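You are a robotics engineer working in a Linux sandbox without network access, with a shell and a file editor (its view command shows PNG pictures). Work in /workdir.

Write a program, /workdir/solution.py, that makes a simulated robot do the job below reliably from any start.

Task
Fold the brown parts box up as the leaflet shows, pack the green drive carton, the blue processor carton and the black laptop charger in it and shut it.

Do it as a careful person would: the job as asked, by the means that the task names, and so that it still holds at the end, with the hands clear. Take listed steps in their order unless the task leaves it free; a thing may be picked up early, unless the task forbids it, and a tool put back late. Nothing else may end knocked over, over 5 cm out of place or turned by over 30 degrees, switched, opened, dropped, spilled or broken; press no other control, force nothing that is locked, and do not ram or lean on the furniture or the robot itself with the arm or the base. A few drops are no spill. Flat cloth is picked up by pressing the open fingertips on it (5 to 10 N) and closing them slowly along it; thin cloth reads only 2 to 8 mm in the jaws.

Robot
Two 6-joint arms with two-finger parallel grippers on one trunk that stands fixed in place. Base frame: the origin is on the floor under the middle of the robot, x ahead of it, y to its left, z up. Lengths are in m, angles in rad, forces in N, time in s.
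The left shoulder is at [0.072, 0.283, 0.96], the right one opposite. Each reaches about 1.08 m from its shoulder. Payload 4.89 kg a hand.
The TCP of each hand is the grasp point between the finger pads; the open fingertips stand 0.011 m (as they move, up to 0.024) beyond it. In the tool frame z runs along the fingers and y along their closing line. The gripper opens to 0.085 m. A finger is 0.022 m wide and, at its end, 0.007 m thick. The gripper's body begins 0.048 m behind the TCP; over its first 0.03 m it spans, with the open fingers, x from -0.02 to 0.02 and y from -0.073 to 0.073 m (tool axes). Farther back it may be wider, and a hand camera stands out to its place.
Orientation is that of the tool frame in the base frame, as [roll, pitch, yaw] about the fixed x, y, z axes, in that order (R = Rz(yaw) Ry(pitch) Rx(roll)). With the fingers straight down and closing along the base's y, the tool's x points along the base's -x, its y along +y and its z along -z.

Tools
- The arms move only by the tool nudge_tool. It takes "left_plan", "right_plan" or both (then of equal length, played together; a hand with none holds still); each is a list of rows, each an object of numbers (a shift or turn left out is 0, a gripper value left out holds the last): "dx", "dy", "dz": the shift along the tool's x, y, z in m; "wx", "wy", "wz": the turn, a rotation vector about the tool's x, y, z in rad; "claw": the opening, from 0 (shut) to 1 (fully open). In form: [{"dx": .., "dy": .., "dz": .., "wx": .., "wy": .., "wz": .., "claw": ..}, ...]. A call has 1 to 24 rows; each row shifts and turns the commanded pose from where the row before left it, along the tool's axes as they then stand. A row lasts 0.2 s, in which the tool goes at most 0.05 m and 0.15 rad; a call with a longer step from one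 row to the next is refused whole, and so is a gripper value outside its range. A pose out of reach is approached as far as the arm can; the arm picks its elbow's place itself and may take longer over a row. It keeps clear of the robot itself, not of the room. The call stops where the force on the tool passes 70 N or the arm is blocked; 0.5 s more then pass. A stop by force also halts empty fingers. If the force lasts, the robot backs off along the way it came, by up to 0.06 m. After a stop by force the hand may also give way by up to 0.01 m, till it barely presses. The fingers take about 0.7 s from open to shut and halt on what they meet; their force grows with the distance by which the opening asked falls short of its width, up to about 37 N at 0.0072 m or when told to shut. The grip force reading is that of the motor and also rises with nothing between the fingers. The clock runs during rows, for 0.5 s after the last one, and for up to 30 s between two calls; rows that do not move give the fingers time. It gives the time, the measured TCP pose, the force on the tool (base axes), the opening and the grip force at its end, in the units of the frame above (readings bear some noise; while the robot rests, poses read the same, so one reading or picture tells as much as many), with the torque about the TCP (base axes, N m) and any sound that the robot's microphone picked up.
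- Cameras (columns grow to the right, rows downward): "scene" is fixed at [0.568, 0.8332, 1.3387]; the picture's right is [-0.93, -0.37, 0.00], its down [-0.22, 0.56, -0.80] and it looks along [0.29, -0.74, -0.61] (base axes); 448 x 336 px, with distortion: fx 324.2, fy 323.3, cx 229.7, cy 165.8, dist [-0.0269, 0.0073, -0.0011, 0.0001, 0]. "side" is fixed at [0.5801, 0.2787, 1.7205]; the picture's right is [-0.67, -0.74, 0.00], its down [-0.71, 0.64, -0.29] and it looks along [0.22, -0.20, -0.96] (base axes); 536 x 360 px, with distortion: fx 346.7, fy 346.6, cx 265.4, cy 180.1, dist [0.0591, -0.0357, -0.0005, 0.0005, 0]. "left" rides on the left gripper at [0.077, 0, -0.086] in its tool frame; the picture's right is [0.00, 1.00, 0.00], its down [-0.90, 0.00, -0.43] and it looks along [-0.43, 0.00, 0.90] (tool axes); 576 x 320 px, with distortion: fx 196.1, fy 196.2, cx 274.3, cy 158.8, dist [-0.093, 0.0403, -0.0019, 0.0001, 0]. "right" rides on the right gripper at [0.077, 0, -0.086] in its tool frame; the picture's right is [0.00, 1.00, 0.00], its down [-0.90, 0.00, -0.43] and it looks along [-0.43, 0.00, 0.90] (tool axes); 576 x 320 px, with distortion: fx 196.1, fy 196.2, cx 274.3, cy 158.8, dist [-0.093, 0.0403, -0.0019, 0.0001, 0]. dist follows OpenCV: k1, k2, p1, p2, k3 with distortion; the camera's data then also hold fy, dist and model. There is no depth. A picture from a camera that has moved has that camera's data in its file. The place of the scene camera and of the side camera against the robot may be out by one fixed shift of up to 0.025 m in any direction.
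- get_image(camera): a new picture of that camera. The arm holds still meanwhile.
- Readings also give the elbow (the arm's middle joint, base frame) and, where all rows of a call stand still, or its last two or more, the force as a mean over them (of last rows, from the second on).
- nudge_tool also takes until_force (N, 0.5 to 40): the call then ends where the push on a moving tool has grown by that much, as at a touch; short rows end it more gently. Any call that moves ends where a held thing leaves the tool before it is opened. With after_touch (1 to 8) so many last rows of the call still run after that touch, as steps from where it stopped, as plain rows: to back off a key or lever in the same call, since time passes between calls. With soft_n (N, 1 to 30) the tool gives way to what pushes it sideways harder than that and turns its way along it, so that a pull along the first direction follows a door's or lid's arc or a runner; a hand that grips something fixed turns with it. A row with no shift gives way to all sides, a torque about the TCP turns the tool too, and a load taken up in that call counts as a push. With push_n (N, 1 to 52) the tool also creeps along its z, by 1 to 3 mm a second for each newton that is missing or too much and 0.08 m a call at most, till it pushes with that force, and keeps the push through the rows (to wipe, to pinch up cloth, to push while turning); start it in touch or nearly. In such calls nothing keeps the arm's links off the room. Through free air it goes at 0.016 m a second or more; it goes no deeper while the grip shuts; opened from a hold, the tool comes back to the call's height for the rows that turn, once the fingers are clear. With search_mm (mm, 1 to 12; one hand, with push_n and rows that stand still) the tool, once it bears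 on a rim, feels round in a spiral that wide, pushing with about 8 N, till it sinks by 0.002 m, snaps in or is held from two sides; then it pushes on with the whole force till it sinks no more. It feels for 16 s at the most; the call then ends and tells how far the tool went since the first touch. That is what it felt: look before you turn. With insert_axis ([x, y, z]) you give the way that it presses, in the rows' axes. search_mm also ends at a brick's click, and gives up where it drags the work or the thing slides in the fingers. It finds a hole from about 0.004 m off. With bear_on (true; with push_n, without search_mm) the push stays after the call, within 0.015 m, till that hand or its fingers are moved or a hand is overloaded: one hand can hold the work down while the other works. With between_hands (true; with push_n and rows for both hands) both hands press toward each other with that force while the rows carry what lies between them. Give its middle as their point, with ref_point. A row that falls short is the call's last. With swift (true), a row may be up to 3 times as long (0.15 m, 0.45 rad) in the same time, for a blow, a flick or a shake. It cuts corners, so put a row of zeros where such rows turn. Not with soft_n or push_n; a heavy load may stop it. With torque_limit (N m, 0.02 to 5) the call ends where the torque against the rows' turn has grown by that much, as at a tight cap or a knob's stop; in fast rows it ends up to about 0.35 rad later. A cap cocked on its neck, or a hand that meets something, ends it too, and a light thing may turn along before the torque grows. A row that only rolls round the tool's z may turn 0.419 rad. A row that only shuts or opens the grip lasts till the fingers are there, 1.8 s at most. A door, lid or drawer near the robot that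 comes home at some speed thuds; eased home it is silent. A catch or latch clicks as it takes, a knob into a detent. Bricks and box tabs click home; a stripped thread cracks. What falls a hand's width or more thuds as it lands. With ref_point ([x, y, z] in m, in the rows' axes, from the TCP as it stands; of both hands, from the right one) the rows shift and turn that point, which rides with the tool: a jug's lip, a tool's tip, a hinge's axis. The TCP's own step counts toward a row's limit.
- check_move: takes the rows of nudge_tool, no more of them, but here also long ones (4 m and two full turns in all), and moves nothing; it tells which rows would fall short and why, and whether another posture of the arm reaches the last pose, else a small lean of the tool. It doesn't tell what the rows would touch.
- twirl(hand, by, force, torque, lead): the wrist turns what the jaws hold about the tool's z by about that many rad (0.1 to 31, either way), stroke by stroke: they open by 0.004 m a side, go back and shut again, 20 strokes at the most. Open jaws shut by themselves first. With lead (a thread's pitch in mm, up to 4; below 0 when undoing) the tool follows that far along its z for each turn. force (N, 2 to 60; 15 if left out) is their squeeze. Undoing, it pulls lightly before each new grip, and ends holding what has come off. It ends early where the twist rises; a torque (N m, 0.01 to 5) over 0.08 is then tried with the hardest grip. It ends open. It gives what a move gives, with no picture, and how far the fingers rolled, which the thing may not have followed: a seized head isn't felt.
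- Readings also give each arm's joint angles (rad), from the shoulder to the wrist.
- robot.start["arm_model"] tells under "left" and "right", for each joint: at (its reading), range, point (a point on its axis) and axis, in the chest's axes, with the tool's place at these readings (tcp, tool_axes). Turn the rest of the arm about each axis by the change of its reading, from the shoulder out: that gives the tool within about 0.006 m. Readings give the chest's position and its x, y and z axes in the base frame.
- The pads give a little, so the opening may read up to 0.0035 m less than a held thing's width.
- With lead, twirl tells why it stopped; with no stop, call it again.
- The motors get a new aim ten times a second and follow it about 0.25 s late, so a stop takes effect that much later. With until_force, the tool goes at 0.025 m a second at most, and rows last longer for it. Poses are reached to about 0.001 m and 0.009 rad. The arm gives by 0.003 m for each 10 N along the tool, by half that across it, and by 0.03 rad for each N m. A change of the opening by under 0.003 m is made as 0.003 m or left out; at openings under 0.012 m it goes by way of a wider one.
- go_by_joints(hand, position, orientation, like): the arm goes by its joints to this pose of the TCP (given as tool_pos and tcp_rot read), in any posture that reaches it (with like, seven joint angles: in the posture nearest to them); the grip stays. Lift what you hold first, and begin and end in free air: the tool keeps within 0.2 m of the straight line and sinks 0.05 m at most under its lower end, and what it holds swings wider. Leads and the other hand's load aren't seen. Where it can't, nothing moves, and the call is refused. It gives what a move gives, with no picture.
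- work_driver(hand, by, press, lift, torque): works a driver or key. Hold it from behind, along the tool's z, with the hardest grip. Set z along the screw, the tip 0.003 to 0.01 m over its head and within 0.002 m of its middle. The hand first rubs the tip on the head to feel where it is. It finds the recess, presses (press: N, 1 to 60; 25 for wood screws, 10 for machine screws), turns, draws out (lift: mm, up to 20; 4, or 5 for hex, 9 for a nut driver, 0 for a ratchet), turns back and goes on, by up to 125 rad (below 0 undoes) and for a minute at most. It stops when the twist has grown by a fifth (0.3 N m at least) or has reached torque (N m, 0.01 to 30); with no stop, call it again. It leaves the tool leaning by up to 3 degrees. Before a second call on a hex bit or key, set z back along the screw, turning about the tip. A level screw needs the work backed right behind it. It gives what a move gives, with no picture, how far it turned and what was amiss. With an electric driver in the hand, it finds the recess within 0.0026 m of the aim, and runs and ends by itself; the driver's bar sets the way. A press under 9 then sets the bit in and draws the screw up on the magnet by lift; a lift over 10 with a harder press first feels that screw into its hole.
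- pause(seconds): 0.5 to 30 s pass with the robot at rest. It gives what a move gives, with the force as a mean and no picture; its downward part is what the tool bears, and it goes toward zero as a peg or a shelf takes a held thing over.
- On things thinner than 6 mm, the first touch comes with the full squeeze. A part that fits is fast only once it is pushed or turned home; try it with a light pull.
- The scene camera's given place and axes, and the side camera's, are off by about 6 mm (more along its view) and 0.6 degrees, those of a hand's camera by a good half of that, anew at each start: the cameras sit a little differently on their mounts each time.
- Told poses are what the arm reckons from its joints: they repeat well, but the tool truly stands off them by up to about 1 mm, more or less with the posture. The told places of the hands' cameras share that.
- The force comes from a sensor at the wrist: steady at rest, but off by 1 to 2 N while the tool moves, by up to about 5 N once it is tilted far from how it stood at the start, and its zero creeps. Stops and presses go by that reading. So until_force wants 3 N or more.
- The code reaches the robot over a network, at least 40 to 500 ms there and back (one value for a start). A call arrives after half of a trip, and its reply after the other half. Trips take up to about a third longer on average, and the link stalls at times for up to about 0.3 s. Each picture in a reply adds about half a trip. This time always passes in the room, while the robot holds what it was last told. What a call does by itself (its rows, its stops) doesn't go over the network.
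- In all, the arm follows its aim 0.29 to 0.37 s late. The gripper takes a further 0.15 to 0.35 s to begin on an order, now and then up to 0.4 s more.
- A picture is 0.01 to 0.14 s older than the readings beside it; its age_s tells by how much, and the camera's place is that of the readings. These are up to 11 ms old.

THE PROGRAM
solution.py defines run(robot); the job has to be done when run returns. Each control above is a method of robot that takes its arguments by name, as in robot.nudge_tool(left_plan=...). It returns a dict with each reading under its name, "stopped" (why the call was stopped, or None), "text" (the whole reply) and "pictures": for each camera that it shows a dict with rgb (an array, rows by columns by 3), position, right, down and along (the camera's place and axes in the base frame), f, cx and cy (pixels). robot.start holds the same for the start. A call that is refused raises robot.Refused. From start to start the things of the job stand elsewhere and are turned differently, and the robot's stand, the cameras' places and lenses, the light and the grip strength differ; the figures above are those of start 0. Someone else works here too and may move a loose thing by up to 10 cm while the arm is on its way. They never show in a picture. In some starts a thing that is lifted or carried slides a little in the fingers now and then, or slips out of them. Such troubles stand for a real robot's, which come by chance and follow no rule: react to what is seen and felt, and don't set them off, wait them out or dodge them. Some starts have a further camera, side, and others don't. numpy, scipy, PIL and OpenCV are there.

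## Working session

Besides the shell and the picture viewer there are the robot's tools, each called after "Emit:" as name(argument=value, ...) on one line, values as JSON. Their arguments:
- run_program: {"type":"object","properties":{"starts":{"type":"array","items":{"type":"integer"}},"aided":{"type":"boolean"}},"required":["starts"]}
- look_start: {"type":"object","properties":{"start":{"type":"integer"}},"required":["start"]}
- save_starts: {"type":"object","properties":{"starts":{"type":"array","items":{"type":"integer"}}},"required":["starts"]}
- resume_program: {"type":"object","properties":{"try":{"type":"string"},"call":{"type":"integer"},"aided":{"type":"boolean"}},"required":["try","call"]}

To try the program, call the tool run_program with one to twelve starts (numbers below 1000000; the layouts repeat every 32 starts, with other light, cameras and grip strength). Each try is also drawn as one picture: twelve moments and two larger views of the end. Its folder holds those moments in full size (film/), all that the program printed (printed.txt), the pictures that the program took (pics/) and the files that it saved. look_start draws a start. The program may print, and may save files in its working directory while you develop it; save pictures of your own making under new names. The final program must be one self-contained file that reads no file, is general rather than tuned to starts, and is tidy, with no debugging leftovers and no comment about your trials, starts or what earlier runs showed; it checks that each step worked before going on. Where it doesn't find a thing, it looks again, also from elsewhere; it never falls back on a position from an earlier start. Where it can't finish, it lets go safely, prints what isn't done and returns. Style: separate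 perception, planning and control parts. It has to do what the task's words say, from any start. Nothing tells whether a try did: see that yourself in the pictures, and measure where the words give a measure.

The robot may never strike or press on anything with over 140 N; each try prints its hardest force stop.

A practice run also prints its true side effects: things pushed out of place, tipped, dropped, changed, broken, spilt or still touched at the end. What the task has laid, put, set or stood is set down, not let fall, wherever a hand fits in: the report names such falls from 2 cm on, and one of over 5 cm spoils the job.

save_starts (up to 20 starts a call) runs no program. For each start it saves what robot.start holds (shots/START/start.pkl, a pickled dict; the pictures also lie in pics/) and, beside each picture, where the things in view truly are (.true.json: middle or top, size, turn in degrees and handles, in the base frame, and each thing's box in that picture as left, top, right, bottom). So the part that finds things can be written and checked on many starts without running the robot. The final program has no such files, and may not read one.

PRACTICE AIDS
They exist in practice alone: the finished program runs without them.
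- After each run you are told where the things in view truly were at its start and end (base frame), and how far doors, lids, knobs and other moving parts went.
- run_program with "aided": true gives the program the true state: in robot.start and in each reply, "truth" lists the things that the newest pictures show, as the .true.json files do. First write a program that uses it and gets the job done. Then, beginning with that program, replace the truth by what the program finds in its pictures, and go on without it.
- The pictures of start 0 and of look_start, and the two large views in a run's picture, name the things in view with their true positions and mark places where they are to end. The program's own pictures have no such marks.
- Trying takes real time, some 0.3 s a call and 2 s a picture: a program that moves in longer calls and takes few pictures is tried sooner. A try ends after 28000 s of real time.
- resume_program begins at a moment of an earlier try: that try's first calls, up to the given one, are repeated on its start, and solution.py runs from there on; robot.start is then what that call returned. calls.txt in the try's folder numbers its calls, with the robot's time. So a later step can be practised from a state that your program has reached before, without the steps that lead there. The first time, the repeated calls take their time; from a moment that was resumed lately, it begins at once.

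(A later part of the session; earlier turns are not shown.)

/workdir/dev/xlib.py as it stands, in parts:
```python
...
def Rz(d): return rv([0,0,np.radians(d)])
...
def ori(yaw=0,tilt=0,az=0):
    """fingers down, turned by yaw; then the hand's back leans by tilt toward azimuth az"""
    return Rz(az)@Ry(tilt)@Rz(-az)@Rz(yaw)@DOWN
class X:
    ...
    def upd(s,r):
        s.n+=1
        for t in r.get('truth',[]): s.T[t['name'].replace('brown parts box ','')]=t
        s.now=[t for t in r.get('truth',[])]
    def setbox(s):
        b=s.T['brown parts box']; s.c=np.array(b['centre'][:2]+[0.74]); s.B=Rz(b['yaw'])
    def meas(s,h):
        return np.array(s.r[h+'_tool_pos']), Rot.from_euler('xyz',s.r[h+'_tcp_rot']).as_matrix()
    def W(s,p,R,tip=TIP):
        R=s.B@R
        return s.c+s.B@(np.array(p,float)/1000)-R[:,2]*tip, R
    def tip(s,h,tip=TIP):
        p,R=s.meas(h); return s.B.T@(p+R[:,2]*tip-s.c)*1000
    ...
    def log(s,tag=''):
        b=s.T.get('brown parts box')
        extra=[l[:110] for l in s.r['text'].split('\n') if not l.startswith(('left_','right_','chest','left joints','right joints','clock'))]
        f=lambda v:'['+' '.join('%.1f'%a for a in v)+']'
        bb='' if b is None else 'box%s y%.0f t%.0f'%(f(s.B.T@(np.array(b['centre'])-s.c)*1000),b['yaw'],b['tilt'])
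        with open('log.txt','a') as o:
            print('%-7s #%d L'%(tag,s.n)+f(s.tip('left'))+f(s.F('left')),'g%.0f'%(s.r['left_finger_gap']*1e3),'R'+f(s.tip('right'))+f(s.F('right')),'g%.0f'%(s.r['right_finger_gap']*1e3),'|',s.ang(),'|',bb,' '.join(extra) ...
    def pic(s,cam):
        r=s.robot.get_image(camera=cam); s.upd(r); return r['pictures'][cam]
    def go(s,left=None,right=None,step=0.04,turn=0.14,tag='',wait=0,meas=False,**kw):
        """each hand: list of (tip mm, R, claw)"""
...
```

```bash
cd /workdir; d=$(ls -d runs/* | tail -1); ls $d; cat $d/log.txt
```

```text
calls.txt
film
film.png
log.txt
pics
printed.txt
solution.py
        #0 L[-195.8 195.5 255.9][0.0 0.0 0.0] g85 R[-233.0 -363.1 256.7][0.0 0.0 -0.1] g85 |  | box[0.0 0.0 1.0] y11 t0 
        #1 L[-159.6 29.9 59.9][0.7 0.2 0.1] g0 R[-20.4 -39.7 60.1][-1.2 0.0 -1.7] g0 |  | box[0.0 0.0 1.0] y11 t0 
        #2 L[-159.6 30.5 7.6][0.3 0.1 -0.2] g0 R[-19.8 -39.6 12.3][-1.4 -0.8 -1.3] g0 |  | box[0.0 0.0 1.0] y11 t0 
touchR  #3 L[-159.6 30.3 8.1][0.3 0.3 0.0] g0 R[-20.1 -39.3 4.3][-1.9 -0.1 0.3] g0 |  | box[1.0 -0.2 1.0] y11 t0 stopped in row 1 (right hand): the force on the tool changed by as much as was asked; the commanded pose now l
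press   #4 L[-159.7 30.3 8.1][0.4 0.2 0.0] g0 R[-20.0 -39.3 4.0][-2.2 -0.3 2.6] g0 |  | box[1.0 -0.2 1.0] y11 t0 
press   #5 L[-159.8 30.1 8.0][0.3 0.1 0.0] g0 R[-20.0 -39.5 3.6][-3.4 -0.5 6.0] g0 |  | box[1.0 -0.2 1.0] y11 t0 
press   #6 L[-159.8 30.1 8.0][0.2 0.2 -0.1] g0 R[-20.0 -39.5 3.6][-3.5 -0.4 6.6] g0 |  | box[1.0 -0.2 1.0] y11 t0 
touchL  #7 L[-160.2 30.3 -0.7][0.2 0.1 0.5] g0 R[-20.2 -39.5 4.3][-1.3 0.1 0.6] g0 |  | box[1.0 -0.2 1.0] y11 t0 stopped in row 1 (left hand): the force on the tool changed by as much as was asked; the commanded pose now li
        #8 L[-159.2 30.5 0.4][0.3 0.0 0.2] g0 R[-20.1 -39.5 4.3][-1.3 0.1 0.8] g0 |  | box[1.0 -0.2 1.0] y11 t0 
edge    #9 L[-144.9 30.7 0.3][-1.8 0.7 0.2] g0 R[-20.0 -39.9 4.4][-0.5 -1.0 0.7] g0 |  | box[8.0 -0.5 2.0] y10 t0 
arc0    #11 L[-143.9 30.0 0.4][-2.1 0.9 0.1] g0 R[-20.1 -39.7 4.3][-0.6 -1.0 0.9] g0 |  | box[9.0 -0.7 1.0] y10 t0 
arc5    #12 L[-142.8 30.1 4.7][0.2 0.5 0.0] g0 R[-20.2 -39.6 4.3][-1.2 -0.7 0.6] g0 | Ls=1 | box[9.0 -0.7 1.0] y10 t0 
arc10   #13 L[-143.0 30.0 8.6][0.4 0.1 -0.2] g0 R[-20.2 -39.6 4.3][-1.2 -0.4 0.6] g0 | Ls=1 | box[9.0 -0.7 1.0] y10 t0 
arc20   #14 L[-140.1 30.5 17.6][0.0 0.1 -0.6] g0 R[-20.2 -39.6 4.3][-1.1 -0.2 0.5] g0 | Ls=1 | box[9.0 -0.7 1.0] y10 t0 
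arc30   #15 L[-136.7 29.6 26.2][0.3 -0.1 -0.2] g0 R[-20.2 -39.6 4.3][-1.3 0.1 1.0] g0 | Ls=1 | box[9.0 -0.7 1.0] y10 t0 
push    #17 L[-139.7 30.4 21.4][0.4 -0.1 0.3] g0 R[-20.2 -39.6 4.3][-1.3 -0.7 0.9] g0 | Ls=1 | box[9.0 -0.7 1.0] y10 t0 
push    #18 L[-129.5 29.6 21.0][0.3 0.5 0.0] g0 R[-20.2 -39.6 4.3][-1.0 -0.3 0.7] g0 | Ls=1 | box[9.0 -0.7 1.0] y10 t0 
push    #19 L[-119.2 30.4 21.0][0.3 0.1 -0.2] g0 R[-20.2 -39.6 4.3][-1.7 -0.4 0.9] g0 | Ls=1 | box[9.0 -0.7 1.0] y10 t0 
push    #20 L[-109.2 30.0 21.5][0.1 0.1 -0.4] g0 R[-20.2 -39.6 4.3][-1.5 -0.5 1.2] g0 | Ls=1 | box[9.0 -0.7 1.0] y10 t0 
push    #21 L[-103.2 29.8 21.6][0.1 0.2 -0.2] g0 R[-20.2 -39.6 4.3][-1.3 -0.5 0.8] g0 | Ls=1 | box[9.0 -0.7 1.0] y10 t0 
push    #22 L[-129.5 30.6 21.1][0.3 0.6 -0.3] g0 R[-20.3 -39.6 4.3][-1.5 -0.1 0.4] g0 | Ls=1 | box[9.0 -0.7 1.0] y10 t0 
push    #23 L[-159.5 30.4 21.0][0.5 -0.1 -0.3] g0 R[-20.2 -39.6 4.4][-1.5 -0.1 0.5] g0 | Ls=1 | box[9.0 -0.7 2.0] y10 t0 
pause   #26 L[-159.2 30.3 21.2][0.1 -0.2 -0.4] g0 R[-20.2 -39.6 4.3][-1.5 -0.2 0.7] g0 | Ls=1 | box[9.0 -0.7 1.0] y10 t0 
```

```bash
cd /workdir; cat > dev/e.py <<'EOF'
def run(robot):
    x=X(robot); x.setbox(); x.log()
    RR=ori(0,25,-90); RL=ori(0,0,0)
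    x.go(left=([-160,30,60],RL,0),right=([-20,-40,60],RR,0))
    x.go(right=([-20,-40,6],RR,0),left=([-160,30,8],RL,0))
    x.go(right=([-20,-40,6],RR,0),push_n=20,bear_on=True,insert_axis=list(map(float,RR.T@[0,0,-1])),wait=8,tag='bear')
    x.go(left=([-160,30,-5],RL,0),until_force=4,tag='touchL')
    z=x.tip('left')[2]
    x.go(left=([-160,30,z+1.0],RL,0))
    x.go(left=([-145,30,z+1.0],RL,0),until_force=3,tag='edge')
    x.pic('left')
    x0=x.tip('left')[0]+3
    for a in (0,2,5,10,20,30):
        x.go(left=([x0+51*(1-np.cos(np.radians(a))),30,z+1.0+51*np.sin(np.radians(a))],RL,0),tag='arc%d'%a)
    x.pic('left')
    for xx in (-140,-130,-120,-110,-104,-130,-160):
        x.go(left=([xx,30,z+22],RL,0),tag='push')
    x.pic('left'); x.pic('scene')
    x.r=robot.pause(seconds=5); x.upd(x.r); x.log('pause')
EOF
cat dev/xlib.py dev/e.py > solution.py; cat > dev/last <<'EOF'
#!/bin/bash
cd /workdir; d=$(ls -d runs/* | tail -1); echo $d; cat $d/log.txt; tail -5 $d/printed.txt 2>/dev/null
EOF
chmod +x dev/last
```

```text
(no output)
```

Emit:
run_program(starts=[0], aided=true)

```text
start 0: the program ran to its end; ended at 29 s after 24 calls; force stops 0; side effects: parts box is still touched; picture: runs/006_start0/film.png
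truly, at the start (base frame, m): brown parts box middle [0.796, 0.176, 0.741], turned 11.0 degrees; green drive carton middle [0.782, -0.114, 0.749], turned 107.0 degrees; brown parts box inside top [0.796, 0.178, 0.743], turned 11.0 degrees; blue processor carton middle [0.646, -0.115, 0.75], turned 23.0 degrees; black laptop charger middle [0.927, -0.143, 0.753], turned -114.0 degrees; brown parts box left lid wing middle [0.654, 0.355, 0.741], turned to 0.0 degrees (shut 90.0, open 0.0); brown parts box left back ear middle [0.663, 0.254, 0.741], turned to 0.0 degrees (shut 90.0, open 0.0); large fan rotor middle [0.91, -0.38, 0.961], turned to 0.0 degrees (shut 0.0, open 360.0); large case fan middle [0.91, -0.38, 0.96], turned -90.0 degrees; brown parts box lid middle [0.759, 0.372, 0.741], turned to 0.0 degrees (shut 90.0, open 0.0); brown parts box left side middle [0.681, 0.154, 0.741], turned to 0.0 degrees (shut 90.0, open 0.0); brown parts box back wall middle [0.777, 0.277, 0.741], turned to -0.0 degrees (shut 90.0, open 0.0); brown parts box lid flap middle [0.742, 0.463, 0.741], turned to 0.0 degrees (shut 90.0, open 0.0); dirty fan middle [0.66, 0.56, 0.752], turned -90.0 degrees; brown parts box left front ear middle [0.701, 0.053, 0.741], turned to -0.0 degrees (shut 90.0, open 0.0); small fan rotor middle [0.91, -0.52, 0.961], turned to 0.0 degrees (shut 0.0, open 360.0)
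truly, at the end (base frame, m): brown parts box middle [0.799, 0.176, 0.741], turned 10.0 degrees; green drive carton middle [0.782, -0.114, 0.749], turned 107.0 degrees; brown parts box inside top [0.798, 0.178, 0.743], turned 10.0 degrees; blue processor carton middle [0.646, -0.115, 0.75], turned 23.0 degrees; black laptop charger middle [0.927, -0.143, 0.753], turned -114.0 degrees; brown parts box front wall middle [0.817, 0.076, 0.742], turned to 0.0 degrees (shut 90.0, open 0.0); brown parts box left side middle [0.684, 0.155, 0.742], turned to 0.8 degrees (shut 90.0, open 0.0); brown parts box wall top middle [0.822, 0.047, 0.742], turned to -0.0 degrees (shut 90.0, open 0.0); brown parts box left back ear middle [0.665, 0.255, 0.742], turned to 0.0 degrees (shut 90.0, open 0.0); brown parts box left front ear middle [0.702, 0.054, 0.742], turned to 0.0 degrees (shut 90.0, open 0.0); brown parts box inner wall middle [0.827, 0.019, 0.742], turned to -0.0 degrees (shut 90.0, open 0.0); brown parts box right side middle [0.914, 0.197, 0.742], turned to 0.0 degrees (shut 90.0, open 0.0); brown parts box right front ear middle [0.932, 0.096, 0.742], turned to 0.0 degrees (shut 90.0, open 0.0); brown parts box back wall middle [0.78, 0.277, 0.741], turned to 0.0 degrees (shut 90.0, open 0.0); brown parts box left lid wing middle [0.658, 0.356, 0.742], turned to 0.0 degrees (shut 90.0, open 0.0); brown parts box right back ear middle [0.896, 0.297, 0.742], turned to 0.0 degrees (shut 90.0, open 0.0)
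truly, parts that move: brown parts box left lid wing turns from 90 (shut) to 0 (open) degrees: 0 at the start, 0 to 0 on the way, 0 at the end; brown parts box left back ear turns from 90 (shut) to 0 (open) degrees: 0 at the start, 0 to 0 on the way, 0 at the end; large fan rotor turns from 0 (shut) to 360 (open) degrees: 0 at the start, 0 to 0 on the way, 0 at the end; brown parts box lid turns from 90 (shut) to 0 (open) degrees: 0 at the start, 0 to 0 on the way, -0 at the end; brown parts box left side turns from 90 (shut) to 0 (open) degrees: 0 at the start, 0 to 3.7 on the way, 0.8 at the end; brown parts box back wall turns from 90 (shut) to 0 (open) degrees: -0 at the start, -0 to -0 on the way, 0 at the end; brown parts box lid flap turns from 90 (shut) to 0 (open) degrees: 0 at the start, 0 to 0 on the way, 0 at the end; brown parts box left front ear turns from 90 (shut) to 0 (open) degrees: -0 at the start, -0 to -0 on the way, 0 at the end
```

```bash
/workdir/dev/last
```

```text
runs/006_start0
        #0 L[-195.8 195.5 255.9][0.0 0.0 0.0] g85 R[-233.0 -363.1 256.7][0.0 0.0 -0.1] g85 |  | box[0.0 0.0 1.0] y11 t0 
        #1 L[-159.5 30.2 59.9][0.4 0.0 -0.1] g0 R[-20.1 -39.8 60.1][-1.7 -0.2 -1.5] g0 |  | box[0.0 0.0 1.0] y11 t0 
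        #2 L[-159.8 30.3 8.1][0.4 0.0 -0.1] g0 R[-19.8 -40.1 6.6][-1.3 -0.9 -1.4] g0 |  | box[0.0 0.0 1.0] y11 t0 
bear    #3 L[-160.4 30.1 8.4][0.3 0.5 0.1] g0 R[-20.0 -39.9 3.1][-8.0 -2.1 19.9] g0 |  | box[1.0 -0.2 1.0] y11 t0 
touchL  #4 L[-160.7 30.3 -0.7][2.0 0.2 2.1] g0 R[-20.0 -39.9 3.1][-7.5 -2.0 19.9] g0 |  | box[1.0 -0.2 1.0] y11 t0 stopped in row 1 (left hand): the force on the tool changed by as much as was asked; the commanded pose now li
        #5 L[-159.6 30.0 0.1][0.4 0.2 0.0] g0 R[-20.0 -39.9 3.1][-7.8 -1.9 20.1] g0 |  | box[1.0 -0.2 1.0] y11 t0 
edge    #6 L[-152.3 29.9 0.8][0.1 -0.0 -0.2] g0 R[-18.5 -40.1 2.9][-3.2 -2.0 18.8] g0 |  | box[2.9 -0.6 1.0] y10 t0 stopped in row 1 (left hand): the force on the tool changed by as much as was asked; the commanded pose now li
arc0    #8 L[-150.1 29.7 -0.4][-2.1 -0.7 -0.8] g0 R[-18.5 -40.1 2.9][-3.5 -1.6 18.7] g0 |  | box[2.9 -0.6 1.0] y10 t0 
arc2    #9 L[-150.2 29.6 1.0][-2.3 -0.5 -0.5] g0 R[-18.5 -40.1 2.9][-3.4 -2.1 18.6] g0 | Ls=1 | box[2.9 -0.6 1.0] y10 t0 
arc5    #10 L[-150.0 30.1 3.4][-4.1 -0.1 -1.4] g0 R[-18.5 -40.1 2.9][-2.7 -1.4 18.9] g0 | Ls=4 | box[2.9 -0.6 1.0] y10 t0 
arc10   #11 L[-148.0 30.0 8.3][0.1 -0.2 -0.3] g0 R[-18.3 -40.1 2.9][-3.1 -1.5 18.3] g0 | Ls=1 | box[2.9 -0.6 1.0] y10 t0 
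arc20   #12 L[-146.4 30.3 17.5][0.4 0.2 -0.4] g0 R[-18.3 -40.1 2.9][-3.2 -1.9 18.7] g0 | Ls=1 | box[2.9 -0.6 1.0] y10 t0 
arc30   #13 L[-141.9 29.9 25.2][0.3 0.3 -0.4] g0 R[-18.3 -40.1 2.9][-2.9 -1.7 18.4] g0 | Ls=1 | box[2.9 -0.6 1.0] y10 t0 
push    #15 L[-139.6 30.5 20.9][0.1 0.1 -0.1] g0 R[-18.3 -40.1 2.9][-2.9 -1.6 18.6] g0 | Ls=1 | box[2.9 -0.6 1.0] y10 t0 
push    #16 L[-130.1 30.1 20.8][0.2 0.3 0.0] g0 R[-18.3 -40.1 2.9][-3.0 -2.0 18.8] g0 | Ls=1 | box[2.9 -0.6 1.0] y10 t0 
push    #17 L[-119.7 30.0 20.9][0.3 0.1 -0.2] g0 R[-18.3 -40.1 2.9][-2.7 -1.8 18.9] g0 | Ls=1 | box[2.9 -0.6 1.0] y10 t0 
push    #18 L[-110.0 29.7 20.6][-0.2 0.1 0.2] g0 R[-18.3 -40.1 2.9][-3.0 -1.6 19.2] g0 | Ls=1 | box[2.9 -0.6 1.0] y10 t0 
push    #19 L[-104.0 29.8 20.8][0.3 0.3 -0.1] g0 R[-18.3 -40.1 2.9][-2.7 -1.6 18.8] g0 | Ls=1 | box[2.9 -0.6 1.0] y10 t0 
push    #20 L[-129.8 29.8 21.1][0.6 0.2 -0.1] g0 R[-18.3 -40.1 2.9][-2.0 -1.9 18.3] g0 | Ls=1 | box[2.9 -0.6 1.0] y10 t0 
push    #21 L[-159.7 30.1 20.9][0.2 0.6 0.0] g0 R[-18.3 -40.1 2.9][-1.7 -2.0 18.6] g0 | Ls=1 | box[2.9 -0.6 1.0] y10 t0 
pause   #24 L[-159.5 30.0 21.0][0.8 0.3 -0.2] g0 R[-18.3 -40.1 2.9][-2.0 -1.8 19.1] g0 | Ls=1 | box[2.9 -0.6 1.0] y10 t0 
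```

```bash
cd /workdir; cat > dev/e.py <<'EOF'
def run(robot):
    x=X(robot); x.setbox(); x.log()
    RR=ori(0,25,-90); RL=ori(0,0,0)
    ax=lambda R,v:list(map(float,R.T@np.array(v,float)))
    x.go(left=([-160,30,60],RL,0),right=([-20,-40,60],RR,0))
    x.go(right=([-20,-40,6],RR,0),left=([-160,30,8],RL,0))
    x.go(right=([-20,-40,6],RR,0),push_n=30,bear_on=True,insert_axis=ax(RR,[0,0,-1]),wait=8,tag='bear')
    x.go(left=([-158,30,0.3],RL,0))
    x.go(left=([-158,30,0.3],RL,0),push_n=9,insert_axis=ax(RL,[1,0,0]),wait=8,tag='edge')
    x.pic('left')
    x0=x.tip('left')[0]
    for a in (3,6,10,15,20,30):
        x.cmd['left']=x.W([x0,30,x.tip('left')[2]],RL)
        x.go(left=([x0,30,0.3+51*np.sin(np.radians(a))],RL,0),push_n=9,insert_axis=ax(RL,[1,0,0]),step=0.002,tag='arc%d'%a)
    x.pic('left')
    x.cmd['left']=x.meas('left')
    for xx in (-140,-130,-120,-110,-104,-110,-120,-130,-160):
        x.go(left=([xx,30,22],RL,0),tag='push',wait=3)
    x.pic('left'); x.pic('scene')
    x.r=robot.pause(seconds=5); x.upd(x.r); x.log('pause')
EOF
cat dev/xlib.py dev/e.py > solution.py
```

```text
(no output)
```

Emit:
run_program(starts=[0], aided=true)

```text
start 0: the program ran to its end; ended at 39 s after 25 calls; force stops 0; side effects: parts box is still touched; picture: runs/007_start0/film.png
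truly, at the start (base frame, m): brown parts box middle [0.796, 0.176, 0.741], turned 11.0 degrees; green drive carton middle [0.782, -0.114, 0.749], turned 107.0 degrees; brown parts box inside top [0.796, 0.178, 0.743], turned 11.0 degrees; blue processor carton middle [0.646, -0.115, 0.75], turned 23.0 degrees; black laptop charger middle [0.927, -0.143, 0.753], turned -114.0 degrees; brown parts box left lid wing middle [0.654, 0.355, 0.741], turned to 0.0 degrees (shut 90.0, open 0.0); brown parts box left back ear middle [0.663, 0.254, 0.741], turned to 0.0 degrees (shut 90.0, open 0.0); large fan rotor middle [0.91, -0.38, 0.961], turned to 0.0 degrees (shut 0.0, open 360.0); large case fan middle [0.91, -0.38, 0.96], turned -90.0 degrees; brown parts box lid middle [0.759, 0.372, 0.741], turned to 0.0 degrees (shut 90.0, open 0.0); brown parts box left side middle [0.681, 0.154, 0.741], turned to 0.0 degrees (shut 90.0, open 0.0); brown parts box back wall middle [0.777, 0.277, 0.741], turned to -0.0 degrees (shut 90.0, open 0.0); brown parts box lid flap middle [0.742, 0.463, 0.741], turned to 0.0 degrees (shut 90.0, open 0.0); dirty fan middle [0.66, 0.56, 0.752], turned -90.0 degrees; brown parts box left front ear middle [0.701, 0.053, 0.741], turned to -0.0 degrees (shut 90.0, open 0.0); small fan rotor middle [0.91, -0.52, 0.961], turned to 0.0 degrees (shut 0.0, open 360.0)
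truly, at the end (base frame, m): brown parts box middle [0.8, 0.176, 0.741], turned 10.0 degrees; green drive carton middle [0.782, -0.114, 0.749], turned 107.0 degrees; brown parts box inside top [0.8, 0.178, 0.743], turned 10.0 degrees; blue processor carton middle [0.646, -0.115, 0.75], turned 23.0 degrees; black laptop charger middle [0.927, -0.143, 0.753], turned -114.0 degrees; brown parts box front wall middle [0.818, 0.076, 0.742], turned to 0.0 degrees (shut 90.0, open 0.0); brown parts box left side middle [0.684, 0.156, 0.741], turned to 0.0 degrees (shut 90.0, open 0.0); brown parts box wall top middle [0.823, 0.047, 0.742], turned to -0.0 degrees (shut 90.0, open 0.0); brown parts box left back ear middle [0.667, 0.256, 0.742], turned to 0.0 degrees (shut 90.0, open 0.0); brown parts box left front ear middle [0.703, 0.055, 0.742], turned to 0.0 degrees (shut 90.0, open 0.0); brown parts box inner wall middle [0.828, 0.019, 0.742], turned to -0.0 degrees (shut 90.0, open 0.0); brown parts box right side middle [0.915, 0.197, 0.742], turned to 0.0 degrees (shut 90.0, open 0.0); brown parts box right front ear middle [0.933, 0.096, 0.742], turned to 0.0 degrees (shut 90.0, open 0.0); brown parts box back wall middle [0.782, 0.277, 0.741], turned to 0.0 degrees (shut 90.0, open 0.0); brown parts box left lid wing middle [0.659, 0.357, 0.742], turned to 0.0 degrees (shut 90.0, open 0.0); brown parts box right back ear middle [0.897, 0.297, 0.742], turned to 0.0 degrees (shut 90.0, open 0.0)
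truly, parts that move: brown parts box left lid wing turns from 90 (shut) to 0 (open) degrees: 0 at the start, 0 to 0 on the way, 0 at the end; brown parts box left back ear turns from 90 (shut) to 0 (open) degrees: 0 at the start, 0 to 0 on the way, 0 at the end; large fan rotor turns from 0 (shut) to 360 (open) degrees: 0 at the start, 0 to 0 on the way, 0 at the end; brown parts box lid turns from 90 (shut) to 0 (open) degrees: 0 at the start, 0 to 0 on the way, 0 at the end; brown parts box left side turns from 90 (shut) to 0 (open) degrees: 0 at the start, 0 to 9.6 on the way, 0 at the end; brown parts box back wall turns from 90 (shut) to 0 (open) degrees: -0 at the start, -0 to -0 on the way, 0 at the end; brown parts box lid flap turns from 90 (shut) to 0 (open) degrees: 0 at the start, 0 to 0 on the way, 0 at the end; brown parts box left front ear turns from 90 (shut) to 0 (open) degrees: -0 at the start, -0 to -0 on the way, 0 at the end
```

```bash
/workdir/dev/last
```

```text
runs/007_start0
        #0 L[-195.8 195.5 255.9][0.0 0.0 0.0] g85 R[-233.0 -363.1 256.7][0.0 0.0 -0.1] g85 |  | box[0.0 0.0 1.0] y11 t0 
        #1 L[-160.1 29.9 59.9][0.2 0.2 -0.1] g0 R[-20.6 -39.8 60.1][-1.3 -0.7 -0.8] g0 |  | box[0.0 0.0 1.0] y11 t0 
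        #2 L[-160.1 30.0 7.6][0.5 0.0 0.0] g0 R[-19.6 -39.8 6.3][-1.3 -0.9 -1.3] g0 |  | box[0.0 0.0 1.0] y11 t0 
bear    #3 L[-160.5 30.1 8.6][0.2 0.2 -0.3] g0 R[-19.8 -39.4 2.8][-11.5 -2.9 29.3] g0 |  | box[1.0 -0.2 1.0] y11 t0 
        #4 L[-157.4 29.8 0.3][-0.2 0.2 0.2] g0 R[-19.8 -39.4 2.7][-11.1 -2.8 29.3] g0 |  | box[1.0 -0.2 1.0] y11 t0 
edge    #5 L[-149.8 30.1 -0.4][-7.1 2.2 0.3] g0 R[-17.8 -40.1 2.8][-4.8 -2.7 29.3] g0 |  | box[2.9 -0.6 1.0] y10 t0 
arc3    #7 L[-149.4 30.4 2.0][-6.5 1.2 -1.2] g0 R[-17.6 -40.0 2.8][-3.8 -3.1 29.0] g0 | Ls=3 | box[2.9 -0.6 1.0] y10 t0 
arc6    #8 L[-149.1 30.4 5.8][-5.7 1.0 -1.5] g0 R[-17.4 -40.0 2.8][-3.7 -3.1 29.0] g0 | Ls=7 | box[2.9 -0.6 1.0] y10 t0 
arc10   #9 L[-148.3 30.6 8.2][-8.0 0.8 -2.1] g0 R[-17.3 -39.9 2.8][-2.9 -2.4 28.7] g0 | Ls=10 | box[3.9 -0.8 1.0] y10 t0 
arc15   #10 L[-144.4 29.9 15.9][-0.1 0.0 -0.5] g0 R[-17.0 -39.9 3.0][-3.2 -2.7 29.0] g0 |  | box[3.9 -0.8 1.0] y10 t0 
arc20   #11 L[-142.2 30.6 17.7][0.3 -0.1 -0.5] g0 R[-17.0 -39.9 3.0][-2.6 -2.3 29.1] g0 |  | box[3.9 -0.8 1.0] y10 t0 
arc30   #12 L[-129.4 30.2 26.0][0.2 0.3 0.0] g0 R[-17.0 -39.9 3.0][-2.8 -2.6 29.2] g0 |  | box[3.9 -0.8 1.0] y10 t0 
push    #14 L[-139.9 29.8 21.8][0.7 0.3 0.0] g0 R[-17.0 -39.9 3.0][-3.0 -2.7 29.0] g0 |  | box[3.9 -0.8 1.0] y10 t0 
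push    #15 L[-129.8 29.7 21.5][0.1 0.3 -0.1] g0 R[-17.0 -39.9 3.0][-2.7 -2.5 29.1] g0 |  | box[3.9 -0.8 1.0] y10 t0 
push    #16 L[-119.8 29.8 22.0][-0.0 0.5 -0.3] g0 R[-17.0 -39.8 3.0][-2.8 -2.6 29.2] g0 |  | box[3.9 -0.8 1.0] y10 t0 
push    #17 L[-109.8 29.7 22.3][0.1 -0.1 -0.3] g0 R[-17.0 -39.8 3.0][-2.7 -2.2 29.0] g0 |  | box[3.9 -0.8 1.0] y10 t0 
push    #18 L[-104.2 29.8 22.0][-0.5 0.3 -0.1] g0 R[-17.0 -39.8 3.0][-2.6 -2.4 28.9] g0 |  | box[3.9 -0.8 1.0] y10 t0 
push    #19 L[-109.5 30.6 22.2][0.1 -0.2 0.2] g0 R[-17.0 -39.8 3.0][-2.7 -2.7 29.1] g0 |  | box[3.9 -0.8 1.0] y10 t0 
push    #20 L[-119.4 29.7 21.8][0.4 0.2 -0.2] g0 R[-17.0 -39.8 3.0][-2.8 -2.3 28.9] g0 |  | box[3.9 -0.8 1.0] y10 t0 
push    #21 L[-129.8 30.4 21.8][0.6 0.3 -0.5] g0 R[-17.0 -39.8 3.0][-2.6 -2.2 29.0] g0 |  | box[3.9 -0.8 1.0] y10 t0 
push    #22 L[-159.5 30.2 21.9][0.3 -0.1 0.1] g0 R[-17.0 -39.8 3.0][-2.9 -2.1 29.0] g0 |  | box[3.9 -0.8 1.0] y10 t0 
pause   #25 L[-159.5 30.3 21.9][0.3 0.1 -0.3] g0 R[-17.0 -39.8 3.0][-2.7 -2.5 29.2] g0 |  | box[3.9 -0.8 1.0] y10 t0 
```

```bash
cd /workdir; cat > dev/e.py <<'EOF'
def run(robot):
    x=X(robot); x.setbox(); x.log()
    RR=ori(0,25,-90); RL=ori(0,0,0)
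    ax=lambda R,v:list(map(float,R.T@np.array(v,float)))
    x.go(left=([-160,30,60],RL,0),right=([-20,-40,60],RR,0))
    x.go(right=([-20,-40,6],RR,0),left=([-160,30,8],RL,0))
    x.go(right=([-20,-40,6],RR,0),push_n=35,bear_on=True,insert_axis=ax(RR,[0,0,-1]),wait=8,tag='bear0')
    x.go(right=([-27,-40,6],RR,0),push_n=35,bear_on=True,insert_axis=ax(RR,[0,0,-1]),wait=3,step=0.002,tag='bear')
    x.go(left=([-158,30,-0.3],RL,0))
    x.pic('left')
    pre=9
    def arc(a,pre):
        r=51-pre; a=np.radians(a)
        return [-91.5-11-r*np.cos(a),30,-0.3+r*np.sin(a)]
    for a in (0,4,8,12,16,20,25,30,40,50,60):
        x.go(left=(arc(a,pre),RL,0),tag='arc%d'%a,step=0.003)
    x.pic('left')
    for xx in (-120,-110,-104,-110,-120,-130,-160):
        x.go(left=([xx,30,25],RL,0),tag='push',wait=3)
    x.pic('left'); x.pic('scene')
    x.r=robot.pause(seconds=5); x.upd(x.r); x.log('pause')
EOF
cat dev/xlib.py dev/e.py > solution.py
```

```text
(no output)
```

Emit:
run_program(starts=[0], aided=true)

```text
start 0: the program ran to its end; ended at 40 s after 28 calls; force stops 0; side effects: parts box is still touched; picture: runs/008_start0/film.png
truly, at the start (base frame, m): brown parts box middle [0.796, 0.176, 0.741], turned 11.0 degrees; green drive carton middle [0.782, -0.114, 0.749], turned 107.0 degrees; brown parts box inside top [0.796, 0.178, 0.743], turned 11.0 degrees; blue processor carton middle [0.646, -0.115, 0.75], turned 23.0 degrees; black laptop charger middle [0.927, -0.143, 0.753], turned -114.0 degrees; brown parts box left lid wing middle [0.654, 0.355, 0.741], turned to 0.0 degrees (shut 90.0, open 0.0); brown parts box left back ear middle [0.663, 0.254, 0.741], turned to 0.0 degrees (shut 90.0, open 0.0); large fan rotor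 middle [0.91, -0.38, 0.961], turned to 0.0 degrees (shut 0.0, open 360.0); large case fan middle [0.91, -0.38, 0.96], turned -90.0 degrees; brown parts box lid middle [0.759, 0.372, 0.741], turned to 0.0 degrees (shut 90.0, open 0.0); brown parts box left side middle [0.681, 0.154, 0.741], turned to 0.0 degrees (shut 90.0, open 0.0); brown parts box back wall middle [0.777, 0.277, 0.741], turned to -0.0 degrees (shut 90.0, open 0.0); brown parts box lid flap middle [0.742, 0.463, 0.741], turned to 0.0 degrees (shut 90.0, open 0.0); dirty fan middle [0.66, 0.56, 0.752], turned -90.0 degrees; brown parts box left front ear middle [0.701, 0.053, 0.741], turned to -0.0 degrees (shut 90.0, open 0.0); small fan rotor middle [0.91, -0.52, 0.961], turned to 0.0 degrees (shut 0.0, open 360.0)
truly, at the end (base frame, m): brown parts box middle [0.798, 0.176, 0.741], turned 10.0 degrees; green drive carton middle [0.782, -0.114, 0.749], turned 107.0 degrees; brown parts box inside top [0.797, 0.177, 0.743], turned 10.0 degrees; blue processor carton middle [0.646, -0.115, 0.75], turned 23.0 degrees; black laptop charger middle [0.927, -0.143, 0.753], turned -114.0 degrees; brown parts box front wall middle [0.815, 0.075, 0.741], turned to 0.0 degrees (shut 90.0, open 0.0); brown parts box left side middle [0.682, 0.155, 0.745], turned to 7.2 degrees (shut 90.0, open 0.0); brown parts box wall top middle [0.82, 0.046, 0.742], turned to -0.0 degrees (shut 90.0, open 0.0); brown parts box left back ear middle [0.665, 0.256, 0.745], turned to 0.0 degrees (shut 90.0, open 0.0); brown parts box left front ear middle [0.7, 0.054, 0.745], turned to 0.0 degrees (shut 90.0, open 0.0); brown parts box inner wall middle [0.825, 0.018, 0.742], turned to -0.0 degrees (shut 90.0, open 0.0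); brown parts box right side middle [0.913, 0.196, 0.741], turned to 0.0 degrees (shut 90.0, open 0.0); brown parts box right front ear middle [0.93, 0.095, 0.742], turned to 0.0 degrees (shut 90.0, open 0.0); brown parts box back wall middle [0.78, 0.276, 0.741], turned to 0.0 degrees (shut 90.0, open 0.0); brown parts box left lid wing middle [0.658, 0.357, 0.742], turned to 0.0 degrees (shut 90.0, open 0.0); brown parts box right back ear middle [0.895, 0.296, 0.741], turned to 0.0 degrees (shut 90.0, open 0.0)
truly, parts that move: brown parts box left lid wing turns from 90 (shut) to 0 (open) degrees: 0 at the start, 0 to 0 on the way, 0 at the end; brown parts box left back ear turns from 90 (shut) to 0 (open) degrees: 0 at the start, 0 to 0 on the way, 0 at the end; large fan rotor turns from 0 (shut) to 360 (open) degrees: 0 at the start, 0 to 0 on the way, 0 at the end; brown parts box lid turns from 90 (shut) to 0 (open) degrees: 0 at the start, 0 to 0 on the way, 0 at the end; brown parts box left side turns from 90 (shut) to 0 (open) degrees: 0 at the start, 0 to 22.6 on the way, 7.2 at the end; brown parts box back wall turns from 90 (shut) to 0 (open) degrees: -0 at the start, -0 to -0 on the way, 0 at the end; brown parts box lid flap turns from 90 (shut) to 0 (open) degrees: 0 at the start, 0 to 0 on the way, 0 at the end; brown parts box left front ear turns from 90 (shut) to 0 (open) degrees: -0 at the start, -0 to -0 on the way, 0 at the end
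```

```bash
/workdir/dev/last
```

```text
runs/008_start0
        #0 L[-195.8 195.5 255.9][0.0 0.0 0.0] g85 R[-233.0 -363.1 256.7][0.0 0.0 -0.1] g85 |  | box[0.0 0.0 1.0] y11 t0 
        #1 L[-159.5 30.2 59.9][0.4 0.0 -0.1] g0 R[-20.1 -39.8 60.1][-1.7 -0.2 -1.5] g0 |  | box[0.0 0.0 1.0] y11 t0 
        #2 L[-159.8 30.3 8.1][0.4 0.0 -0.1] g0 R[-19.8 -40.1 6.6][-1.3 -0.9 -1.4] g0 |  | box[0.0 0.0 1.0] y11 t0 
bear0   #3 L[-160.8 30.1 8.8][0.4 0.2 -0.2] g0 R[-20.1 -39.9 2.7][-13.9 -3.6 36.3] g0 |  | box[1.0 -0.2 1.0] y11 t0 
bear    #4 L[-160.5 30.0 8.4][0.5 0.3 0.1] g0 R[-20.1 -39.9 2.8][6.1 -1.6 34.3] g0 |  | box[1.0 -0.2 1.0] y11 t0 
        #5 L[-158.6 30.0 0.0][0.1 0.4 -0.2] g0 R[-20.1 -39.9 2.8][5.9 -1.9 34.2] g0 |  | box[1.0 -0.2 1.0] y11 t0 
arc0    #7 L[-151.4 30.5 0.5][-19.0 1.8 6.1] g0 R[-19.8 -40.1 2.8][7.4 -1.8 33.6] g0 |  | box[1.0 -0.2 1.0] y10 t0 
arc4    #8 L[-151.2 30.7 0.8][-17.5 3.0 -0.1] g0 R[-19.7 -40.2 2.8][9.4 -0.7 35.0] g0 |  | box[1.0 -0.2 1.0] y10 t0 
arc8    #9 L[-150.6 30.7 3.6][-17.9 3.3 -0.4] g0 R[-19.6 -40.2 2.8][9.6 -0.9 34.4] g0 | Ls=3 | box[2.0 -0.4 1.0] y10 t0 
arc12   #10 L[-150.3 30.7 7.1][-16.3 2.6 -0.7] g0 R[-19.6 -40.3 2.8][9.5 -1.0 34.7] g0 | Ls=7 | box[2.0 -0.4 1.0] y10 t0 
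arc16   #11 L[-150.0 30.7 9.3][-16.7 2.2 -0.6] g0 R[-19.6 -40.3 2.8][9.6 -0.9 34.7] g0 | Ls=10 | box[2.0 -0.4 1.0] y10 t0 
arc20   #12 L[-149.1 31.0 11.8][-17.7 2.9 -0.1] g0 R[-19.5 -40.3 2.8][9.8 -1.1 34.5] g0 | Ls=13 | box[2.0 -0.4 1.0] y10 t0 
arc25   #13 L[-147.9 30.8 16.0][-18.8 2.9 1.0] g0 R[-19.4 -40.3 2.8][10.2 -0.8 34.7] g0 | Ls=18 | box[2.0 -0.4 1.0] y10 t0 
arc30   #14 L[-146.2 31.2 20.4][-18.2 3.4 2.7] g0 R[-19.4 -40.4 2.8][10.5 -0.9 34.8] g0 | Ls=23 | box[2.0 -0.4 1.0] y10 t0 
arc40   #15 L[-134.9 29.9 26.4][0.2 0.5 0.0] g0 R[-19.3 -40.4 2.8][9.9 -1.0 35.0] g0 | Ls=7 | box[2.0 -0.4 1.0] y10 t0 
arc50   #16 L[-129.8 30.4 32.2][0.2 0.1 -0.3] g0 R[-19.4 -40.4 2.8][9.7 -1.2 35.1] g0 | Ls=7 | box[2.0 -0.4 1.0] y10 t0 
arc60   #17 L[-123.8 30.6 36.4][0.1 0.3 -0.4] g0 R[-19.4 -40.4 2.8][9.0 -1.2 35.5] g0 | Ls=7 | box[2.0 -0.4 1.0] y10 t0 
push    #19 L[-120.6 30.6 24.9][-0.3 0.3 -0.4] g0 R[-19.6 -40.4 2.8][8.8 -1.4 35.2] g0 | Ls=7 | box[2.0 -0.4 1.0] y10 t0 
push    #20 L[-111.0 30.4 25.3][-0.2 0.2 -0.4] g0 R[-19.6 -40.4 2.8][8.5 -1.7 35.5] g0 | Ls=7 | box[2.0 -0.4 1.0] y10 t0 
push    #21 L[-104.8 30.2 25.0][-0.2 0.2 0.0] g0 R[-19.7 -40.4 2.8][8.4 -1.4 35.5] g0 | Ls=7 | box[2.0 -0.4 1.0] y10 t0 
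push    #22 L[-110.7 29.9 25.0][0.6 0.3 -0.4] g0 R[-19.7 -40.4 2.8][8.4 -1.3 35.4] g0 | Ls=7 | box[2.0 -0.4 1.0] y10 t0 
push    #23 L[-120.8 29.9 25.2][0.3 0.0 -0.4] g0 R[-19.8 -40.4 2.8][8.1 -1.3 35.8] g0 | Ls=7 | box[2.0 -0.4 1.0] y10 t0 
push    #24 L[-130.9 30.5 24.7][0.6 0.1 -0.3] g0 R[-19.8 -40.4 2.8][7.7 -1.3 35.4] g0 | Ls=7 | box[2.0 -0.4 1.0] y10 t0 
push    #25 L[-160.5 29.7 25.1][0.4 0.1 -0.2] g0 R[-19.9 -40.3 2.8][7.9 -1.5 35.7] g0 | Ls=7 | box[2.0 -0.4 1.0] y10 t0 
pause   #28 L[-160.4 29.7 25.2][0.3 0.1 -0.2] g0 R[-20.0 -40.3 2.8][7.3 -1.5 35.4] g0 | Ls=7 | box[2.0 -0.4 1.0] y10 t0 
```

```bash
cd /workdir; cat > dev/e.py <<'EOF'
def run(robot):
    x=X(robot); x.setbox(); x.B=Rz(4.5); x.log()
    RR=ori(0,30,-90); RL=ori(0,0,0)
    ax=lambda R,v:list(map(float,R.T@np.array(v,float)))
    x.go(left=([-160,30,60],RL,0),right=([0,-50,60],RR,0))
    x.go(right=([0,-50,7],RR,0),left=([-160,30,8],RL,0))
    x.go(right=([0,-50,7],RR,0),push_n=35,bear_on=True,insert_axis=ax(RR,[0,0,-1]),wait=8,tag='bear0')
    x.go(right=([-5,-50,7],RR,0),push_n=35,bear_on=True,insert_axis=ax(RR,[0,0,-1]),wait=3,step=0.002,tag='bear')
    x.pic('left')
    for s in (-1,1):
        def arc(a,pre,dz=0):
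            r=51-pre; a=np.radians(a)
            return ([s*(91.5+11+r*np.cos(a)),30,0.3+r*np.sin(a)+dz],RL,0)
        x.go(left=[([s*160,30,70],RL,0),([s*160,30,4],RL,0)])
        x.go(left=([s*160,30,-4],RL,0),until_force=3,tag='table')
        x.pic('left')
        x.go(left=([s*158,30,0.3],RL,0))
        x.go(left=arc(0,5.5),tag='arc0',step=0.003)
        x.go(left=[arc(a,5.5) for a in range(2,17,2)],tag='arc16')
        x.go(left=[arc(a,5.5) for a in range(18,29,2)],tag='arc28')
        x.go(left=[arc(a,5.5) for a in range(30,35,2)],tag='arc34')
        x.go(left=[arc(a,5.5) for a in range(36,41,2)],tag='arc40')
        x.go(left=[([s*165,30,25],RL,0),([s*162,30,1.5],RL,0)],tag='back')
        t=x.T['left side' if s<0 else 'right side']['now']
        dz=1.2-51*np.sin(np.radians(t))
        x.go(left=arc(t,5,dz),step=0.004,tag='bite')
        for a0,a1 in ((t,35),(35,50),(50,65)):
            x.go(left=[arc(a,5,dz) for a in np.linspace(a0,a1,6)],tag='arc%d'%a1)
        x.go(left=[([s*112,30,33],RL,0),([s*104,30,28],RL,0)],tag='90',step=0.004)
        x.pic('left')
        x.go(left=([s*135,30,28],RL,0),tag='rel')
        for xx in ((100,96,92) if s<0 else (97,)):
            x.go(left=([s*xx,30,28],RL,0),tag='push',step=0.005,wait=2 if s<0 else 20)
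            x.go(left=([s*130,30,28],RL,0),tag='rel',step=0.005)
        x.go(left=([s*130,30,70],RL,0))
    x.pic('left'); x.pic('scene')
    x.r=robot.pause(seconds=20); x.upd(x.r); x.log('pause')
EOF
cat dev/xlib.py dev/e.py > solution.py
```

```text
(no output)
```

Emit:
run_program(starts=[9], aided=true)

```text
start 9: the program ran to its end; ended at 108 s after 53 calls; force stops 0; side effects: parts box is still touched; picture: runs/009_start9/film.png
truly, at the start (base frame, m): brown parts box middle [0.754, 0.135, 0.741], turned 5.0 degrees; green drive carton middle [0.766, -0.129, 0.749], turned -117.0 degrees; brown parts box inside top [0.754, 0.137, 0.743], turned 5.0 degrees; blue processor carton middle [0.646, -0.146, 0.75], turned -104.0 degrees; black laptop charger middle [0.919, -0.127, 0.753], turned 103.0 degrees; brown parts box lid middle [0.739, 0.334, 0.741], turned to 0.0 degrees (shut 90.0, open 0.0); brown parts box lid flap middle [0.731, 0.426, 0.741], turned to 0.0 degrees (shut 90.0, open 0.0); brown parts box left lid wing middle [0.632, 0.329, 0.741], turned to 0.0 degrees (shut 90.0, open 0.0); large fan rotor middle [0.91, -0.38, 0.961], turned to 0.0 degrees (shut 0.0, open 360.0); large case fan middle [0.91, -0.38, 0.96], turned -90.0 degrees; brown parts box back wall middle [0.746, 0.237, 0.741], turned to -0.0 degrees (shut 90.0, open 0.0); brown parts box right lid wing middle [0.844, 0.346, 0.741], turned to 0.0 degrees (shut 90.0, open 0.0); brown parts box left back ear middle [0.63, 0.228, 0.741], turned to 0.0 degrees (shut 90.0, open 0.0); dirty fan middle [0.66, 0.56, 0.752], turned -90.0 degrees; brown parts box right back ear middle [0.863, 0.246, 0.741], turned to 0.0 degrees (shut 90.0, open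 0.0); small fan rotor middle [0.91, -0.52, 0.961], turned to 0.0 degrees (shut 0.0, open 360.0)
truly, at the end (base frame, m): brown parts box middle [0.752, 0.135, 0.741], turned 5.0 degrees; green drive carton middle [0.766, -0.129, 0.749], turned -117.0 degrees; brown parts box inside top [0.752, 0.136, 0.743], turned 5.0 degrees; blue processor carton middle [0.646, -0.146, 0.75], turned -104.0 degrees; black laptop charger middle [0.919, -0.127, 0.753], turned 103.0 degrees; brown parts box front wall middle [0.761, 0.033, 0.742], turned to 0.1 degrees (shut 90.0, open 0.0); brown parts box wall top middle [0.764, 0.004, 0.742], turned to -0.0 degrees (shut 90.0, open 0.0); brown parts box right side middle [0.869, 0.145, 0.742], turned to 0.8 degrees (shut 90.0, open 0.0); brown parts box inner wall middle [0.766, -0.024, 0.742], turned to -0.0 degrees (shut 90.0, open 0.0); brown parts box left front ear middle [0.656, 0.024, 0.763], turned to 0.0 degrees (shut 90.0, open 0.0); brown parts box right back ear middle [0.86, 0.246, 0.742], turned to -0.0 degrees (shut 90.0, open 0.0); brown parts box left side middle [0.647, 0.126, 0.763], turned to 56.4 degrees (shut 90.0, open 0.0); brown parts box right front ear middle [0.878, 0.043, 0.742], turned to -0.0 degrees (shut 90.0, open 0.0); brown parts box back wall middle [0.744, 0.237, 0.741], turned to 0.0 degrees (shut 90.0, open 0.0); leaflet middle [1.069, 0.166, 0.873], turned -84.0 degrees; brown parts box left back ear middle [0.639, 0.227, 0.763], turned to 0.0 degrees (shut 90.0, open 0.0)
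truly, parts that move: brown parts box lid turns from 90 (shut) to 0 (open) degrees: 0 at the start, 0 to 0 on the way, -0 at the end; brown parts box lid flap turns from 90 (shut) to 0 (open) degrees: 0 at the start, 0 to 0 on the way, 0 at the end; brown parts box left lid wing turns from 90 (shut) to 0 (open) degrees: 0 at the start, 0 to 0 on the way, 0 at the end; large fan rotor turns from 0 (shut) to 360 (open) degrees: 0 at the start, 0 to 0 on the way, 0 at the end; brown parts box back wall turns from 90 (shut) to 0 (open) degrees: -0 at the start, -0 to -0 on the way, 0 at the end; brown parts box right lid wing turns from 90 (shut) to 0 (open) degrees: 0 at the start, 0 to 0 on the way, 0 at the end; brown parts box left back ear turns from 90 (shut) to 0 (open) degrees: 0 at the start, 0 to 0 on the way, 0 at the end; brown parts box right back ear turns from 90 (shut) to 0 (open) degrees: 0 at the start, 0 to 0 on the way, -0 at the end
```

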